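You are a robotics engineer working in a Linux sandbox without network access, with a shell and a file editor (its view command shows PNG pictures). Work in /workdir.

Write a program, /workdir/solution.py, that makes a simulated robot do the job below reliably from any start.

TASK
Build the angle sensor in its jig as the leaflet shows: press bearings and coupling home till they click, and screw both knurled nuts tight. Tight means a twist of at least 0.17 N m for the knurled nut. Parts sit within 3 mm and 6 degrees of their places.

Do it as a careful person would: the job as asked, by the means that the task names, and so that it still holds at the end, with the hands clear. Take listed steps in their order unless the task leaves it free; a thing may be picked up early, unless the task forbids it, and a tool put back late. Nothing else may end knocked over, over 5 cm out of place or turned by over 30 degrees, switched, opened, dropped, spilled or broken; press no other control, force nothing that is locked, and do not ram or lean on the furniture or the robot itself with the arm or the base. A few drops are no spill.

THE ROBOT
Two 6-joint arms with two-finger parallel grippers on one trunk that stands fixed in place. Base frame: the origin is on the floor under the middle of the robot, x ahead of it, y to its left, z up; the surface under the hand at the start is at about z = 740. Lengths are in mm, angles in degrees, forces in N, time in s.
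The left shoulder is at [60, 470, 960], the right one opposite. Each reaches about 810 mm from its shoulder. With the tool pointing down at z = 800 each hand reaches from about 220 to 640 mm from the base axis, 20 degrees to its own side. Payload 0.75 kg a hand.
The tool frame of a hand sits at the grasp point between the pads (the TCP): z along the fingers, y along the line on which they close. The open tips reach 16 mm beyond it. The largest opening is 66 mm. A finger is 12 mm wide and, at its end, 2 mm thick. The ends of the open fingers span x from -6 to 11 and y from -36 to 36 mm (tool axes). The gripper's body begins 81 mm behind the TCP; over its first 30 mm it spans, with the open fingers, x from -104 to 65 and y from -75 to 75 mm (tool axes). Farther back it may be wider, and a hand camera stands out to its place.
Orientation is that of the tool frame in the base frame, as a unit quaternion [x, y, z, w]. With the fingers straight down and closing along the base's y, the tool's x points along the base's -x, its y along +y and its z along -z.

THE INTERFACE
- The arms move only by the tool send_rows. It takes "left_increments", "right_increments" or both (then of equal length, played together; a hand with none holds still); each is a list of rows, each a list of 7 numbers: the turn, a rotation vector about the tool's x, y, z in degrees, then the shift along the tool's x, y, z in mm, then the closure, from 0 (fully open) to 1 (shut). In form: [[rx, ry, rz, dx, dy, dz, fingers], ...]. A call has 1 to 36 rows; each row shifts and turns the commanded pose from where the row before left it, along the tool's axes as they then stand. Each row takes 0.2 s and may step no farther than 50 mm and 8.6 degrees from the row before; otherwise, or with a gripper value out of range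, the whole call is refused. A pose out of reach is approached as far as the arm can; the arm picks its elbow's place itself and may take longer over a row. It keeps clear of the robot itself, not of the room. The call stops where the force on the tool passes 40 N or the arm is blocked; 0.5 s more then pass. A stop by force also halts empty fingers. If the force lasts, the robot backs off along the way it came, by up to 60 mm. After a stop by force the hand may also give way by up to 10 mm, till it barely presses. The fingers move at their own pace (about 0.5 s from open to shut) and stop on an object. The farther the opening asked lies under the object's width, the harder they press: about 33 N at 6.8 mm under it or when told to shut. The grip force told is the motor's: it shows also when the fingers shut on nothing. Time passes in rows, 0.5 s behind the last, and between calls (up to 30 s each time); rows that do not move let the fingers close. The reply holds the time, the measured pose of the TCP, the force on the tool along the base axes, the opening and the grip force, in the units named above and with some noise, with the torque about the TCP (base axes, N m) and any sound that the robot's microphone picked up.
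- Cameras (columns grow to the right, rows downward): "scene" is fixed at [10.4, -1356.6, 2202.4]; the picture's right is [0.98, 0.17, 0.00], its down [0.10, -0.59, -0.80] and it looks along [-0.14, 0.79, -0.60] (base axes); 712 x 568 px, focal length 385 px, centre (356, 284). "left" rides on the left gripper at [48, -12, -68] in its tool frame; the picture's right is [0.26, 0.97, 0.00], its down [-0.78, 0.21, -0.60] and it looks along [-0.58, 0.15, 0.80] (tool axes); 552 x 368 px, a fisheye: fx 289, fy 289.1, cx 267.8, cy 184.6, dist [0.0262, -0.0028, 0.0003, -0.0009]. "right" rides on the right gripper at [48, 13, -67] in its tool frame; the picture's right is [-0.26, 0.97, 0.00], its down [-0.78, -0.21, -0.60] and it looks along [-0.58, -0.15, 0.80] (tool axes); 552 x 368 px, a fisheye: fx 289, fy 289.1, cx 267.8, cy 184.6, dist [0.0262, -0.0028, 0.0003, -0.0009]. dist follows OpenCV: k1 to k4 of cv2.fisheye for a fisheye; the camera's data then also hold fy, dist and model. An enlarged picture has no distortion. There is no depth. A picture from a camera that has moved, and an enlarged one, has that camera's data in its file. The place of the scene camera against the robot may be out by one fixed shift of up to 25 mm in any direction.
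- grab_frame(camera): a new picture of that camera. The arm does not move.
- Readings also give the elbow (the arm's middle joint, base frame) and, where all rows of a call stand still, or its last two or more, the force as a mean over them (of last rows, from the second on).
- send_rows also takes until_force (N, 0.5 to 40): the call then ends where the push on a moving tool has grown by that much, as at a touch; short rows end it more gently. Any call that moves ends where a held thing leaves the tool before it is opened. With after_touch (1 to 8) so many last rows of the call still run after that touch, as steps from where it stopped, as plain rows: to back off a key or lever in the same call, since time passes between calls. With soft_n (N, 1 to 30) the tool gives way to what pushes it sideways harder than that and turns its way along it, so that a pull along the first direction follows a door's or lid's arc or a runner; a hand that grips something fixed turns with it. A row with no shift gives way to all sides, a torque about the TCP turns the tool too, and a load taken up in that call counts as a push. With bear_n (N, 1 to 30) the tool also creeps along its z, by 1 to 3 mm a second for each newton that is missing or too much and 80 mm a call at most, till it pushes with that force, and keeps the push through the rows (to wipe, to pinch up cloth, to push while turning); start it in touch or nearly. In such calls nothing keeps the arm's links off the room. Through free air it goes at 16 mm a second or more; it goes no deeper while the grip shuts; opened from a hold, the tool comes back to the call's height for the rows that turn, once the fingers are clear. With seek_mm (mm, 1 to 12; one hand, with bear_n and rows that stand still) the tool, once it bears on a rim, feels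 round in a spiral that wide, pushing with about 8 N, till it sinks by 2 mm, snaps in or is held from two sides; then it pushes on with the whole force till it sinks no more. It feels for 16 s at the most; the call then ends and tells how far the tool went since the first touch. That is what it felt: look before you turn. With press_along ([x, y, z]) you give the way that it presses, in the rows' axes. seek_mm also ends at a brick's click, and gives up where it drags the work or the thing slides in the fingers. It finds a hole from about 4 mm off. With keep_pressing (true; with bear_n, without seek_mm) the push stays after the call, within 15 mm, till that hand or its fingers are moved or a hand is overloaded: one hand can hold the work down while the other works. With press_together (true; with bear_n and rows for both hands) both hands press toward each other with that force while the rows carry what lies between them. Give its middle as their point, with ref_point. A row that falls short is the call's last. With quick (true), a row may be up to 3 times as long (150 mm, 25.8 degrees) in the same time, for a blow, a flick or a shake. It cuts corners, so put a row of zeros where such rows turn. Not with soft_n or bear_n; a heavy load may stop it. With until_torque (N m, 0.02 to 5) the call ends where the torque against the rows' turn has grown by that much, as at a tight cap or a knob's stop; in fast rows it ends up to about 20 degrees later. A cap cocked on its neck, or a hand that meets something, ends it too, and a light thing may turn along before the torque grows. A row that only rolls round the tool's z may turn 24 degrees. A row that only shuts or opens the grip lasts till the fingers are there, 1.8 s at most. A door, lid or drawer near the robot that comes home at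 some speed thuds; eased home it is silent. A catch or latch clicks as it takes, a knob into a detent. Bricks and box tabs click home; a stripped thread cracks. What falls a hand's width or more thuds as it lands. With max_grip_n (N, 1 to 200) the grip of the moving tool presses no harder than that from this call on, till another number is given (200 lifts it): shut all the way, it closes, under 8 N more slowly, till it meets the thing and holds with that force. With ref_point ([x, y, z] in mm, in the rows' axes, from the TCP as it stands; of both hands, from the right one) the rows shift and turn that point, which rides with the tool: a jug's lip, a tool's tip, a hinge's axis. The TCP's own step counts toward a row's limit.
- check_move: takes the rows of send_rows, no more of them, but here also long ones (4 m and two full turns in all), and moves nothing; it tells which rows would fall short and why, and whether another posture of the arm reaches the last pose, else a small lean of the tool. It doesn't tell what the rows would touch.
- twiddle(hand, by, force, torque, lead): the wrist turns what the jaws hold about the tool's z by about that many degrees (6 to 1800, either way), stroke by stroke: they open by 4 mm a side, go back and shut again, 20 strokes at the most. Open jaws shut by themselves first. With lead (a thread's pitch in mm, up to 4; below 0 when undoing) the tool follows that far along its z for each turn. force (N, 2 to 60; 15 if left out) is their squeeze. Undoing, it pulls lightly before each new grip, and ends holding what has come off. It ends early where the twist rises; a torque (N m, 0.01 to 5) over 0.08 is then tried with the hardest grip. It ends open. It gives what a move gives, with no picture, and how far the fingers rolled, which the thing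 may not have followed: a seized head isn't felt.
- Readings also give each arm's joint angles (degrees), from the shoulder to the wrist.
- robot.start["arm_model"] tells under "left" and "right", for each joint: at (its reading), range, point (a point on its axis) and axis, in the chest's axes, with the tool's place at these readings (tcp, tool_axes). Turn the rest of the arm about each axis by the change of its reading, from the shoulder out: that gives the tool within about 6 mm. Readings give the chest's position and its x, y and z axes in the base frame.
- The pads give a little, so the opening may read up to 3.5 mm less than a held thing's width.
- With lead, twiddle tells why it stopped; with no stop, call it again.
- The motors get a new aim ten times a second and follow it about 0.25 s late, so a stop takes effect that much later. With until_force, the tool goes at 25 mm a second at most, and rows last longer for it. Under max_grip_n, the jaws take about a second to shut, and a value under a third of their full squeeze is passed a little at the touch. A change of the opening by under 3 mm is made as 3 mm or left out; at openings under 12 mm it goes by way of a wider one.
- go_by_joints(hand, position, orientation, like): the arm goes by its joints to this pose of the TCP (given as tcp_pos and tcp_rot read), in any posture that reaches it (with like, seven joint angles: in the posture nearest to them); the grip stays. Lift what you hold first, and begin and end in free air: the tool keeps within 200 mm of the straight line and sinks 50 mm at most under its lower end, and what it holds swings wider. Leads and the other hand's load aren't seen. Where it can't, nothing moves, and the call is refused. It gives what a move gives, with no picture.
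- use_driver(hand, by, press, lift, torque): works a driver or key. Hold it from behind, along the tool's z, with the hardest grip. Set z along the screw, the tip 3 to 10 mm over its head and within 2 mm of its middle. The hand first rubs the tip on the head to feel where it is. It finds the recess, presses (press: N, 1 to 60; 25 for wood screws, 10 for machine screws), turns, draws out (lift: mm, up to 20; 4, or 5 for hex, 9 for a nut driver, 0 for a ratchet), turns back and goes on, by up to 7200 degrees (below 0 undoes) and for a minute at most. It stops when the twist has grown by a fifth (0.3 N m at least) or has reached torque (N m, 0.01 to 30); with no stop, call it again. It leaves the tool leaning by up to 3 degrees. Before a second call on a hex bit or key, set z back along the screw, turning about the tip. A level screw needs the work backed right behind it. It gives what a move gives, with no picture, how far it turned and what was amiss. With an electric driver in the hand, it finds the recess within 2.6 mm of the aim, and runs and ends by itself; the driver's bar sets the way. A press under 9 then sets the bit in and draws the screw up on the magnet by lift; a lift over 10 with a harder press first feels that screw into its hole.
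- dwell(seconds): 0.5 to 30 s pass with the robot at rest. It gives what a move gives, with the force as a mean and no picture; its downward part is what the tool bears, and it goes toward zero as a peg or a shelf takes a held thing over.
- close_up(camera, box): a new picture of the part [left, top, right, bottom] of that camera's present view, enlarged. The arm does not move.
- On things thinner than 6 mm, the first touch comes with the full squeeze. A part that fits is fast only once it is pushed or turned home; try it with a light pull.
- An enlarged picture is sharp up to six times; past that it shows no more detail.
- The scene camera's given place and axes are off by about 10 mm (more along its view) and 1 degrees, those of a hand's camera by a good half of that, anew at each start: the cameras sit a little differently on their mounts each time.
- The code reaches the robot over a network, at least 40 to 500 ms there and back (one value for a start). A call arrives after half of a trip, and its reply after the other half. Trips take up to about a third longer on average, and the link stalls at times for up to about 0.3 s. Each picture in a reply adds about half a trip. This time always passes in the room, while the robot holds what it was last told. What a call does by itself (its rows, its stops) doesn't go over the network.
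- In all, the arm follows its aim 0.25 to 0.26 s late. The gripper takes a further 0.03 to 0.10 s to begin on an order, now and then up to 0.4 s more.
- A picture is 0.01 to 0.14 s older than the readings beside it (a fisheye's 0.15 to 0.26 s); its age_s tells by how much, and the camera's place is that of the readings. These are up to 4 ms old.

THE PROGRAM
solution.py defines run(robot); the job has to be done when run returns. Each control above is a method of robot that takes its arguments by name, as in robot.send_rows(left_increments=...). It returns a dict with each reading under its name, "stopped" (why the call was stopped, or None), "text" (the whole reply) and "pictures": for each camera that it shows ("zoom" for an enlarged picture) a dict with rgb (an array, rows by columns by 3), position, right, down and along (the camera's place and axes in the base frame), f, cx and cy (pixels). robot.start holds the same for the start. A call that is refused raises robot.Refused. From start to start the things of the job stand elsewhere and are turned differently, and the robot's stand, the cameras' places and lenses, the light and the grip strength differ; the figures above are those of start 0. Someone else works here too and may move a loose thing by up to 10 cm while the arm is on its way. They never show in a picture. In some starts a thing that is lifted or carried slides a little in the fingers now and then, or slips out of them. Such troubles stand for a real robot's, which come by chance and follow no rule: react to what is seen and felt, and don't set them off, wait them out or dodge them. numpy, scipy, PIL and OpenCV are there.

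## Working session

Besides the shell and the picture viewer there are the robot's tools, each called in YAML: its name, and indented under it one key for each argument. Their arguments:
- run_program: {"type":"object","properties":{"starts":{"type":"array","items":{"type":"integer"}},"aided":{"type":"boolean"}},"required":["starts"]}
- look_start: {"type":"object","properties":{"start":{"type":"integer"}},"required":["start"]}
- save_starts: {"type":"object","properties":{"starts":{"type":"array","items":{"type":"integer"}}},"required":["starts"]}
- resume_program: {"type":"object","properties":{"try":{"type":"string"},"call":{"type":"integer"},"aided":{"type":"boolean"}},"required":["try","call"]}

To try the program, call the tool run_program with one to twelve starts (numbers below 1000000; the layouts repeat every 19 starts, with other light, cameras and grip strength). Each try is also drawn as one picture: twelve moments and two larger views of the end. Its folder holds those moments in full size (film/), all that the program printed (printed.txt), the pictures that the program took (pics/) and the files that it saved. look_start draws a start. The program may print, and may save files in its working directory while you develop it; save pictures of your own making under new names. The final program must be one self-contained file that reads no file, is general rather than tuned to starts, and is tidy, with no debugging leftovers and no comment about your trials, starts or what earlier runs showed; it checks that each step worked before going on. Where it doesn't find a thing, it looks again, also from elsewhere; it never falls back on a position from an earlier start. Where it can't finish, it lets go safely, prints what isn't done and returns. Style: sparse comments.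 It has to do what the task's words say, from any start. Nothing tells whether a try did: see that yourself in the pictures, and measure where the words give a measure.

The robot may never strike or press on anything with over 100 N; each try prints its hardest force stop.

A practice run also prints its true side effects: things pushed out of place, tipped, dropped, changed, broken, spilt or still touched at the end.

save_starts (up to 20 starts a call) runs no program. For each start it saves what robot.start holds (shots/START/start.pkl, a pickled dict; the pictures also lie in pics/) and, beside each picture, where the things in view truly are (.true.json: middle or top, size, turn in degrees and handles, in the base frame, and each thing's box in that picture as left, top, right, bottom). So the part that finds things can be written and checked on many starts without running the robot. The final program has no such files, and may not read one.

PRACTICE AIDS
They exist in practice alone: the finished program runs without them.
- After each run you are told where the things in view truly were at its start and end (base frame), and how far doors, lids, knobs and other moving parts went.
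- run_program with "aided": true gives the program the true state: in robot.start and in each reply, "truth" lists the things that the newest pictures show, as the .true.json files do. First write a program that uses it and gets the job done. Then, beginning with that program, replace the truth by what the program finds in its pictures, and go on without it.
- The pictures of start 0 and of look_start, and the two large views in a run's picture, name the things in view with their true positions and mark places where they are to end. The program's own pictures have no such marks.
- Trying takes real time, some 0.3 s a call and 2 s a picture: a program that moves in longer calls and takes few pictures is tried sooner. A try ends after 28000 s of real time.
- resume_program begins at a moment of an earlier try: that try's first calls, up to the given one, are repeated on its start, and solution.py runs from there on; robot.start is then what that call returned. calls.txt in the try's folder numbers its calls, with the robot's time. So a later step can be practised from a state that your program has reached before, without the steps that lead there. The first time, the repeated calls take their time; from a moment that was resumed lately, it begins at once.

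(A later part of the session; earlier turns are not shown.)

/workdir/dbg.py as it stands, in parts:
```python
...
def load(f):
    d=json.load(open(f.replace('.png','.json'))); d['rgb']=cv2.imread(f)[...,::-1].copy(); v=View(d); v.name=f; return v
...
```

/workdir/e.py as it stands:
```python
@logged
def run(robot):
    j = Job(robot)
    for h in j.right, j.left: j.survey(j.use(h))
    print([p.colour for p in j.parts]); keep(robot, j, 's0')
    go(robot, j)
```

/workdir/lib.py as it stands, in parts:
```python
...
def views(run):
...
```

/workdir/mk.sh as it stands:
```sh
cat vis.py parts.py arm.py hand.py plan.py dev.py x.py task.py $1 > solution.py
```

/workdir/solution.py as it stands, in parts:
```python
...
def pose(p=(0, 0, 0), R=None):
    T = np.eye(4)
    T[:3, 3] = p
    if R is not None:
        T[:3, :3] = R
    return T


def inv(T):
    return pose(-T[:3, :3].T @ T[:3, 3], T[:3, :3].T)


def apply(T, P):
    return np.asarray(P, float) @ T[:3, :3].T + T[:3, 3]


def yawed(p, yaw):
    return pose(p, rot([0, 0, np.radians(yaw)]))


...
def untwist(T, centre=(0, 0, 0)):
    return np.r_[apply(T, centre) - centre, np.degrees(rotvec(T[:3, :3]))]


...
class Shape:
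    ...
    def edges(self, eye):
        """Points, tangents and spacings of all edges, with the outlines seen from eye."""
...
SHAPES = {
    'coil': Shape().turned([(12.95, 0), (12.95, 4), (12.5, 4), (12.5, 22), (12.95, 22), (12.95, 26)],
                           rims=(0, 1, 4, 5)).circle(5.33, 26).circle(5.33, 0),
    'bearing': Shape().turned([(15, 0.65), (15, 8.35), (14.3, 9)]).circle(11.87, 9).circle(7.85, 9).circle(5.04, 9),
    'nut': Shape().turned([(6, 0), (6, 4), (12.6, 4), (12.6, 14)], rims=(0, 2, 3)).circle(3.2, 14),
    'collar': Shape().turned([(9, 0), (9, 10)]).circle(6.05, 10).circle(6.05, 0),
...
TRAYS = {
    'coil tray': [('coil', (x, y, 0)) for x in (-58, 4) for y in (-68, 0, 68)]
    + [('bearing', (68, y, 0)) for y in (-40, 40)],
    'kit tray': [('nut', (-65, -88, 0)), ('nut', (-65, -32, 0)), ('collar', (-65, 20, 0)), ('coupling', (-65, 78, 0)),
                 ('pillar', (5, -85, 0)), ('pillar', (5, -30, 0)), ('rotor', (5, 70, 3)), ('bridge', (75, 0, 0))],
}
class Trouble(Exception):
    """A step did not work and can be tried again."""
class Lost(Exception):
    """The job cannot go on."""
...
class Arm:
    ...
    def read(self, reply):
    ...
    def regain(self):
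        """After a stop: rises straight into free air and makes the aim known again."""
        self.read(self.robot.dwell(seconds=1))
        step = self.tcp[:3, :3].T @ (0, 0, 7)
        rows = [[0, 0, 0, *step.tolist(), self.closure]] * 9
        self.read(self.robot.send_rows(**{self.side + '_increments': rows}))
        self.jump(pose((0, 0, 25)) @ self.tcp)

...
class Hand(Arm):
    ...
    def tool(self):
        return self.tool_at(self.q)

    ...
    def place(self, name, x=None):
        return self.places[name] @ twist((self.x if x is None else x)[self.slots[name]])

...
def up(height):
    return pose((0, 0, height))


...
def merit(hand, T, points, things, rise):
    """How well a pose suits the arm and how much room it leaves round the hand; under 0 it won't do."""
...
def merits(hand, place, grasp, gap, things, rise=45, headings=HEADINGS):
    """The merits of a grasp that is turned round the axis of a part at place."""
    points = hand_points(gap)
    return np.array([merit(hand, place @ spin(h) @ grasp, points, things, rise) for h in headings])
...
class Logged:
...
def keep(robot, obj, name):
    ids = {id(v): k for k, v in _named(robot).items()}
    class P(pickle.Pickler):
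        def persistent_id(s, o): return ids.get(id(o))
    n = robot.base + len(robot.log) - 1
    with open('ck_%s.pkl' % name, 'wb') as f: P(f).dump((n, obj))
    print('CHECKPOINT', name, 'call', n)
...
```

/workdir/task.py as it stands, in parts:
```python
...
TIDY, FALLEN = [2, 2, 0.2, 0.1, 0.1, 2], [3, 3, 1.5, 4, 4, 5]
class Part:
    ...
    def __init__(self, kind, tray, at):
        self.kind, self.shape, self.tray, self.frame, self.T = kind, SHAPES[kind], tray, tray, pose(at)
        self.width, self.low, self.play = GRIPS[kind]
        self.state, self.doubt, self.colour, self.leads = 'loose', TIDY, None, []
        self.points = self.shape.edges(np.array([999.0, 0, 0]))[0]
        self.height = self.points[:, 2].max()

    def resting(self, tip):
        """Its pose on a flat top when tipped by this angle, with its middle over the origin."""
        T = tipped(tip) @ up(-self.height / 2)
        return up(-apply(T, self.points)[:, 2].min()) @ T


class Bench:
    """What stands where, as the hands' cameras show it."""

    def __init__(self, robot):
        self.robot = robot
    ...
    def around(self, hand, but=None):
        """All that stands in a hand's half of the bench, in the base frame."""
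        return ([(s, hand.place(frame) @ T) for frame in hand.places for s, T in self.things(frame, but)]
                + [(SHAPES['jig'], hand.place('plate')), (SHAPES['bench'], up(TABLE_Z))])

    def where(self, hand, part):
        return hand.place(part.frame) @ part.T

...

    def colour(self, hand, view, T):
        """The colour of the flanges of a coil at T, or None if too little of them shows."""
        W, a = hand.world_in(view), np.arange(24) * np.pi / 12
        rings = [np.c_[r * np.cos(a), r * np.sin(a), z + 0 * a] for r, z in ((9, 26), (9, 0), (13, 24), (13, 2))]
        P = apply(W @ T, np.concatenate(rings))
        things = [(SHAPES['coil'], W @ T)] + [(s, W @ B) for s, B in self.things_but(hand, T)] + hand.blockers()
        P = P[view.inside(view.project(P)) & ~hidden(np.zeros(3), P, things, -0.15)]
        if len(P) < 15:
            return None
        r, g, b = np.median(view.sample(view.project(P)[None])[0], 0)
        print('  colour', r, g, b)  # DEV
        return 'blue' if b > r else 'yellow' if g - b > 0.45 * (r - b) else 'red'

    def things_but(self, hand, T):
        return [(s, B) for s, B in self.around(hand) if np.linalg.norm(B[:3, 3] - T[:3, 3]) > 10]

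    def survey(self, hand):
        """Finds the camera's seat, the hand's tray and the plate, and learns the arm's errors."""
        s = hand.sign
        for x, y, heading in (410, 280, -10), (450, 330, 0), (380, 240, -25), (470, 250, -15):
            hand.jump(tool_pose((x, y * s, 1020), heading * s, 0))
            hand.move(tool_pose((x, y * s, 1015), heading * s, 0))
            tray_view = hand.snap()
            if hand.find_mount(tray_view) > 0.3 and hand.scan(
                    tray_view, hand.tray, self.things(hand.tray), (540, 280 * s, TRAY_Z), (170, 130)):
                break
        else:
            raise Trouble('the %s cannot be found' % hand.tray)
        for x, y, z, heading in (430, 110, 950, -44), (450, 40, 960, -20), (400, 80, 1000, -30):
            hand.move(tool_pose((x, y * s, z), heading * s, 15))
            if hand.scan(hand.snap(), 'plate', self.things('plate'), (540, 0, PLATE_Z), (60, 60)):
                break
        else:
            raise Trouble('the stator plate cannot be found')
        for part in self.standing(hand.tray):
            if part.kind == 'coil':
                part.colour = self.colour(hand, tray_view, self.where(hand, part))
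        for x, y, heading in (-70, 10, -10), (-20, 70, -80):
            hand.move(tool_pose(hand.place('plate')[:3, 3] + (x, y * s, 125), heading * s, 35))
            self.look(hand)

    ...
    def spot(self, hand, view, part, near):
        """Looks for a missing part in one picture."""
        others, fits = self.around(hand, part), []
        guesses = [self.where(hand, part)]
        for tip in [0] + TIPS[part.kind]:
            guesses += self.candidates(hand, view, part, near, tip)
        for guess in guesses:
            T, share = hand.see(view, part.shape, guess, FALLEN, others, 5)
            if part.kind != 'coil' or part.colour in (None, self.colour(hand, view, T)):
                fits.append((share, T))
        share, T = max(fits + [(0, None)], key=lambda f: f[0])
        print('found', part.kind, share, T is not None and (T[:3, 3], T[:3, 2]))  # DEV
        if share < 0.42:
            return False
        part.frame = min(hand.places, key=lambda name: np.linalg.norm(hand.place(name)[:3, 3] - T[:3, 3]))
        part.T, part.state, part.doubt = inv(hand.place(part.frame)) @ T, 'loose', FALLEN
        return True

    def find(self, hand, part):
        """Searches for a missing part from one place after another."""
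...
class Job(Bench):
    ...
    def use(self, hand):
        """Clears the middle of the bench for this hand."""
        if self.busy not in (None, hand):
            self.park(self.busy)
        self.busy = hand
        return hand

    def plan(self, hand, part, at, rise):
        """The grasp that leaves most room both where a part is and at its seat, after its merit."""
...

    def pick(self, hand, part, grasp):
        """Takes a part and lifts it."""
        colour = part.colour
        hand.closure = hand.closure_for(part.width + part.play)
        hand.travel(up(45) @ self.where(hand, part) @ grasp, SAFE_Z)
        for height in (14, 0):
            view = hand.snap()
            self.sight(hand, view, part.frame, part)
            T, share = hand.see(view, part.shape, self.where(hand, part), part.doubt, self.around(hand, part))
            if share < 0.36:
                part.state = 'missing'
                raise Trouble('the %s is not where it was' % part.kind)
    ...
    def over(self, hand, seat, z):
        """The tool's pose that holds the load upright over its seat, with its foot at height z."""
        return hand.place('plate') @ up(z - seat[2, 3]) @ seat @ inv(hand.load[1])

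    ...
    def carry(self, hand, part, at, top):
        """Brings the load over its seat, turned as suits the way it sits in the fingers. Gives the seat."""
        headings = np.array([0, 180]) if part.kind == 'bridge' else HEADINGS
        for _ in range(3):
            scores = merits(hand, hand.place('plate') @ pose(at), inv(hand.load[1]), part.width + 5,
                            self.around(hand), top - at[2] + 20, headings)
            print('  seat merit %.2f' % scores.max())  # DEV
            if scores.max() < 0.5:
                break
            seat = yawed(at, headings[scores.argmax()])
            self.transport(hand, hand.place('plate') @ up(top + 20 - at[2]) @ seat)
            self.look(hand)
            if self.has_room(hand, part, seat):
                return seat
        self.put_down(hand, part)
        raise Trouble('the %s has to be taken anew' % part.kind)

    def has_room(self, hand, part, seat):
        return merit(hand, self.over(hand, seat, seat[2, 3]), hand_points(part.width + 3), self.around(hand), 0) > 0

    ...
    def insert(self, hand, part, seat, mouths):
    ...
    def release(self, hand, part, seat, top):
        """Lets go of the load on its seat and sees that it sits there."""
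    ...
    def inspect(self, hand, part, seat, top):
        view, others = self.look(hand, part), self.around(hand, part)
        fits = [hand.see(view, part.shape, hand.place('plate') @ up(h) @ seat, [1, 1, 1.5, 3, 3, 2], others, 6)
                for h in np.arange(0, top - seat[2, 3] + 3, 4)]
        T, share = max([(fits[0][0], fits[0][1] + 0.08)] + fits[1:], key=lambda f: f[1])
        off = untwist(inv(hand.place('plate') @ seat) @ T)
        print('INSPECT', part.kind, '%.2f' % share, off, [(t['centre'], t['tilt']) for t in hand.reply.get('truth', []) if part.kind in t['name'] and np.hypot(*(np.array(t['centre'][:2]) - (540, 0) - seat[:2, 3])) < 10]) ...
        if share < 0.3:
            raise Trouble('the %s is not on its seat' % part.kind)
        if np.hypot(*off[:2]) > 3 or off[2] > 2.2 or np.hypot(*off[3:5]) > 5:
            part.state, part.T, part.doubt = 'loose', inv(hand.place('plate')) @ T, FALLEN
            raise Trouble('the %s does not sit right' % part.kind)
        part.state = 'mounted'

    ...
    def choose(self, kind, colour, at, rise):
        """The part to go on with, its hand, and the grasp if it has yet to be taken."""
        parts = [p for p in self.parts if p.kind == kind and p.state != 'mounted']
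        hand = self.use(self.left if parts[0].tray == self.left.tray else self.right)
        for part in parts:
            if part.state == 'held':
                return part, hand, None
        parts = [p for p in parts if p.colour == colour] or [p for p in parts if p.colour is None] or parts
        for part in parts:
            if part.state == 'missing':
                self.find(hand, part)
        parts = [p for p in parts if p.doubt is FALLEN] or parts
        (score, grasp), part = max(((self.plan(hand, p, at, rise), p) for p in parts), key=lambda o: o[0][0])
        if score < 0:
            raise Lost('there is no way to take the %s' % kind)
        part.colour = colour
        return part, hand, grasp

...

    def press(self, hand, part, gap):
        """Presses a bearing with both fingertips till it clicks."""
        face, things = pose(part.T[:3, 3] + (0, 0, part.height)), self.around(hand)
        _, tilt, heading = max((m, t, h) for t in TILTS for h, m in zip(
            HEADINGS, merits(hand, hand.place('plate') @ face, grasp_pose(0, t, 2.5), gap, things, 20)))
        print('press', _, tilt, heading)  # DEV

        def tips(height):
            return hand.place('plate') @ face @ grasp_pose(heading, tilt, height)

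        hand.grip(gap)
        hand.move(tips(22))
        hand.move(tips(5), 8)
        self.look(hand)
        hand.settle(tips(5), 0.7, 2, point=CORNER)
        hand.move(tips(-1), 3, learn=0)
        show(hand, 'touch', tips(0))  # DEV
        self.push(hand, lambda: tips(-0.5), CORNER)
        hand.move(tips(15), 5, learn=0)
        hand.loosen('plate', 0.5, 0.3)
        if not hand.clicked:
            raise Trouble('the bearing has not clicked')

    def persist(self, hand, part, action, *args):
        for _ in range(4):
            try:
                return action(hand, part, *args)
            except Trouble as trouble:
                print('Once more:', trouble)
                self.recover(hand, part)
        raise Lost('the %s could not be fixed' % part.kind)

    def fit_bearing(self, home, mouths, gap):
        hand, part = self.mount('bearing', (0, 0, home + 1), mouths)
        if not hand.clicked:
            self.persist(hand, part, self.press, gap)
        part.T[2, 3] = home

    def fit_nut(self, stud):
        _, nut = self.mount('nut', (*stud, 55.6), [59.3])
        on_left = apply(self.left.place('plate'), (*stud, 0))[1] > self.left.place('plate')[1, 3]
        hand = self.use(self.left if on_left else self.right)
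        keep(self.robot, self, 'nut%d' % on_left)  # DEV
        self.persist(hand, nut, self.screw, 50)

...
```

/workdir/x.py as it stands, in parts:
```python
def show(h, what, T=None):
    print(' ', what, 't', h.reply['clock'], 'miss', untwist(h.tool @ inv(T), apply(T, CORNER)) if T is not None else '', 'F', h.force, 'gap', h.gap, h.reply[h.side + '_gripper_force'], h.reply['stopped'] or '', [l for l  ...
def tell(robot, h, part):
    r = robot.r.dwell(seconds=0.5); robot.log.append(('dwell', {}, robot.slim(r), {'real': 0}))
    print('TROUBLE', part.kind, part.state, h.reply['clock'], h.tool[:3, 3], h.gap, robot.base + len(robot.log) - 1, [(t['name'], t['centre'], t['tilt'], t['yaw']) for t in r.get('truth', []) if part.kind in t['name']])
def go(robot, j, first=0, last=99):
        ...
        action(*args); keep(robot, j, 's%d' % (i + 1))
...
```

```bash
cd /workdir; python - <<'EOF'
s=open('task.py').read()
def rep(a,b,n=1):
    global s
    assert s.count(a)>=1,a
    s=s.replace(a,b)
rep("self.points = self.shape.edges(np.array([999.0, 0, 0]))[0]","self.points = np.r_[self.shape.edges(np.array([999.0, 0, 0]))[0], np.zeros((1, 3))]")
rep("def colour(self, hand, view, T):","def colour(self, hand, view, coil, T):")
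rep("[(SHAPES['coil'], W @ T)] + [(s, W @ B) for s, B in self.things_but(hand, T)]","[(s, W @ B) for s, B in self.around(hand, coil) + [(coil.shape, T)]]")
rep('''    def things_but(self, hand, T):
        return [(s, B) for s, B in self.around(hand) if np.linalg.norm(B[:3, 3] - T[:3, 3]) > 10]

''','')
rep("self.colour(hand, tray_view, self.where(hand, part))","self.colour(hand, tray_view, part, self.where(hand, part))")
rep("self.colour(hand, view, T)","self.colour(hand, view, part, T)")
rep("p.doubt is FALLEN","p.doubt == FALLEN")
rep("scores = merits(hand, hand.place('plate') @ pose(at), inv(hand.load[1])","scores = merits(hand, hand.place('plate') @ pose(at) @ up(1.2), inv(hand.load[1])")
rep("return merit(hand, self.over(hand, seat, seat[2, 3]), hand_points","return merit(hand, self.over(hand, seat, seat[2, 3] + 1.2), hand_points")
rep('''        return up(-apply(T, self.points)[:, 2].min()) @ T
''','''        return up(-apply(T, self.points)[:, 2].min()) @ T

    def sits(self, at):
        """Whether it sits on the plate at this place."""
        off = self.T[:3, 3] - at
        return self.frame == 'plate' and np.hypot(*off[:2]) < 3 and off[2] < 2.2 and self.T[2, 2] > np.cos(np.radians(5))
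''')
a=s.index("        off = untwist(inv(hand.place('plate') @ seat) @ T)"); b=s.index("    def press(self")
s=s[:a]+'''        print('INSPECT', part.kind, '%.2f' % share, untwist(inv(hand.place('plate') @ seat) @ T), [(t['centre'], t['tilt']) for t in hand.reply.get('truth', []) if part.kind in t['name'] and np.hypot(*(np.array(t['centre'][:2]) - (540, 0) - seat[:2, 3])) < 10])  # DEV
        if share < 0.3:
            raise Trouble('the %s is not on its seat' % part.kind)
        part.state, part.T, part.doubt = 'loose', inv(hand.place('plate')) @ T, FALLEN

    def recover(self, hand, trouble):
        print('Once more, since', trouble)
        if hand.aim is None:
            hand.regain()
        for part in self.parts:
            if part.state == 'held' and abs(hand.gap - part.width) > 8:
                hand.load, part.state, part.leads = None, 'missing', [hand.tool[:3, 3]]
        tell(self, hand)  # DEV

    def persist(self, hand, action, *args):
        """Repeats an action, from wherever things stand, till it works."""
        for _ in range(8):
            try:
                return action(hand, *args)
            except Trouble as trouble:
                self.recover(hand, trouble)
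        raise Lost('it went wrong too often')

    def attempt(self, hand, kind, at, mouths, colour):
        parts = [p for p in self.parts if p.kind == kind and p.state != 'mounted']
        parts = [p for p in parts if p.colour == colour] or [p for p in parts if p.colour is None] or parts
        for part in parts:
            if part.state == 'missing':
                self.find(hand, part)
            if part.state == 'loose' and part.sits(at):
                return part
        part = next((p for p in parts if p.state == 'held'), None)
        if not part:
            parts = [p for p in parts if p.doubt == FALLEN] or parts
            plans = [(*self.plan(hand, p, at, mouths[0] - at[2] + 20), p) for p in parts]
            score, grasp, part = max(plans, key=lambda o: o[0])
            if score < 0:
                raise Lost('there is no way to take the %s' % kind)
            hand.clicked = False
            self.pick(hand, part, grasp, colour)
        seat = self.carry(hand, part, at, mouths[0])
        self.insert(hand, part, seat, mouths)
        self.release(hand, part, seat, mouths[0])
        if not part.sits(at):
            raise Trouble('the %s does not sit right' % kind)
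        return part

    def mount(self, kind, at, mouths, colour=None):
        """Puts a part on the plate; mouths are the heights at which it has to find its way."""
        print('== MOUNT', kind, colour, self.busy.reply['clock'], self.robot.base + len(self.robot.log) - 1)  # DEV
        hand = self.use(self.left if kind in dict(TRAYS[self.left.tray]) else self.right)
        part = self.persist(hand, self.attempt, kind, at, mouths, colour)
        part.state, part.T = 'mounted', yawed(at, 0)
        return hand, part

'''+s[b:]
a=s.index("    def persist(self, hand, part, action"); b=s.index("    def fit_bearing")
s=s[:a]+s[b:]
rep("self.persist(hand, part, self.press, gap)","self.persist(hand, self.press, part, gap)")
rep("self.persist(hand, nut, self.screw, 50)","self.persist(hand, self.screw, nut, 50)")
rep("        on_left = apply(self.left.place('plate'), (*stud, 0))[1] > self.left.place('plate')[1, 3]\n","")
rep("self.left if on_left else","self.left if stud[1] > 0 else")
rep("'nut%d' % on_left","'nut%d' % (stud[1] > 0)")
rep("def pick(self, hand, part, grasp):","def pick(self, hand, part, grasp, colour):")
rep("        colour = part.colour\n","")
rep("yawed(at, 0)","pose(at)")
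open('task.py','w').write(s)
s=open('x.py').read()
a=s.index('def tell'); b=s.index('def go')
s=s[:a]+'''def tell(j, h):
    robot = j.robot; r = robot.dwell(seconds=0.5); h.read(r)
    odd = [p for p in j.parts if p.state in ('held', 'missing') or p.state == 'loose' and p.doubt == FALLEN]
    print('TROUBLE', [(p.kind, p.state) for p in odd], h.reply['clock'], h.tool[:3, 3], h.gap, [(t['name'], t['centre'], t['tilt'], t['yaw']) for t in r.get('truth', []) if any(p.kind in t['name'] for p in odd)])
    keep(robot, j, 't%d' % (robot.base + len(robot.log) - 1))
'''+s[b:]
open('x.py','w').write(s)
EOF
sh mk.sh e.py; cat > t9.py <<'EOF'
exec(open('/workdir/solution.py').read())
import json,glob
from lib import views
# replay the survey of an earlier try offline
class Replay:
    Refused=Exception
    def __init__(s,run):
        s.L,V=views(run); s.V={v.i:v for v in V}; s.i=0; s.start=pickle.load(open('shots/%s/start.pkl'%run.split('start')[1],'rb'))
    def __getattr__(s,name):
        def call(**kw):
            while True:
                s.i+=1
                if s.L[s.i][0]==name and all(k in s.L[s.i][1] for k in kw): break
            r=dict(s.L[s.i][2])
            if s.i in s.V: r['pictures']={k:dict(p,rgb=s.V[s.i].rgb) for k,p in r['pictures'].items()}
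            return r
        return call
for run in ('037_start2','037_start3','037_start4','037_start5'):
    R=Logged(Replay(run)); j=Job(R)
    for h in j.right,j.left: j.survey(j.use(h))
    print([p.colour for p in j.parts][:6])
    t=time.time(); print(j.plan(j.left,j.parts[6],(0,0,1),23)[0],time.time()-t)
j.fit_bearing(0,[4],20)
EOF
python t9.py 2>&1 | grep -v sight | cut -c1-150 | tail -60
```

```text
  colour 183.68515 163.95349 56.253223
  colour 180.98943 63.619324 55.41825
  colour 61.293343 87.46959 160.01186
  colour 190.24904 98.56926 89.730965
  colour 77.42369 98.85948 165.66104
  colour 199.05539 179.92638 54.849545
['yellow', 'red', 'blue', 'red', 'blue', 'yellow']
plan bearing 3.67 [655.03 241.02 746.42] [ 0.48 -0.15 -0.87]
3.6728705308356258 0.6372585296630859
  colour 203.52524 178.90657 50.27195
  colour 189.28693 63.321136 57.937317
  colour 64.25415 92.27436 176.92511
  colour 189.25566 81.7096 77.01259
  colour 82.780396 107.047195 169.94067
  colour 205.70825 184.92543 75.48485
['yellow', 'red', 'blue', 'red', 'blue', 'yellow']
plan bearing 4.11 [635.83 227.9  746.43] [ 0.37 -0.33 -0.87]
4.108825065777761 0.6657111644744873
  colour 232.20508 220.14119 116.894165
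  colour 230.58905 100.05504 92.382614
  colour 83.528595 115.55318 213.03049
  colour 226.7114 152.44891 145.38531
  colour 114.7923 139.80942 211.14548
  colour 242.94382 230.51727 92.12703
['yellow', 'red', 'blue', 'red', 'blue', 'yellow']
plan bearing 3.23 [695.73 253.21 746.35] [ 0.46 -0.2  -0.87]
3.226296825143449 0.5328993797302246
  colour 215.59009 200.81125 102.385704
  colour 210.48523 82.442795 74.08606
  colour 67.425705 100.148 179.81596
  colour 212.1471 124.948746 114.44621
  colour 94.775345 119.34018 191.45906
  colour 221.25478 208.16812 87.678925
['yellow', 'red', 'blue', 'red', 'blue', 'yellow']
plan bearing 2.70 [698.97 265.81 747.14] [ 0.48 -0.15 -0.87]
2.7019280654048883 0.4843778610229492
== MOUNT bearing None 51.8 27
plan bearing 2.70 [698.97 265.81 747.14] [ 0.48 -0.15 -0.87]
plan bearing 3.59 [674.63 342.02 747.33] [ 0.5  -0.02 -0.87]
  see share 0.71 [ 0.02  0.29  0.01  0.   -0.   -0.  ] [0.17 0.13 0.19 0.1  0.1  2.  ]
  see share 0.73 [-0.05 -0.11  0.01  0.    0.    0.  ] [0.23 0.16 0.17 0.1  0.1  2.  ]
  down t 90.3 miss [-133.27 -347.76   22.81   -0.11   -0.43  -28.04] F [ 2.1 -2.5  0.9] gap 28.6 32.7  []
  shut t 91.8 miss [-134.2  -347.23   22.6    -0.09    0.04  -28.04] F [ 1.4 -0.8 -2. ] gap 28.6 32.9  []
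  load share 0.00 [0. 0. 0. 0. 0. 0.] [1.5 1.5 1.5 4.  4.  2. ]
  seat merit -45.33
  load share 0.00 [0. 0. 0. 0. 0. 0.] [1.5 1.5 1.5 4.  4.  2. ]
Once more, since the bearing has to be taken anew
TROUBLE [('bearing', 'loose')] 140.2 [641.82 220.51 823.86] 40.6 [('bearing bridge', [576.0, -298.0, 752.0], 0, -105.0), ('ball bearing', [671.0, 348.
CHECKPOINT t56 call 56
plan bearing -10.34 [490.8   24.03 744.68] [ 0.56  0.07 -0.83]
Traceback (most recent call last):
  File "/workdir/t9.py", line 23, in <module>
    j.fit_bearing(0,[4],20)
    ~~~~~~~~~~~~~^^^^^^^^^^
  File "<string>", line 1332, in fit_bearing
  File "<string>", line 1304, in mount
  File "<string>", line 1271, in persist
  File "<string>", line 1290, in attempt
Lost: there is no way to take the bearing
```

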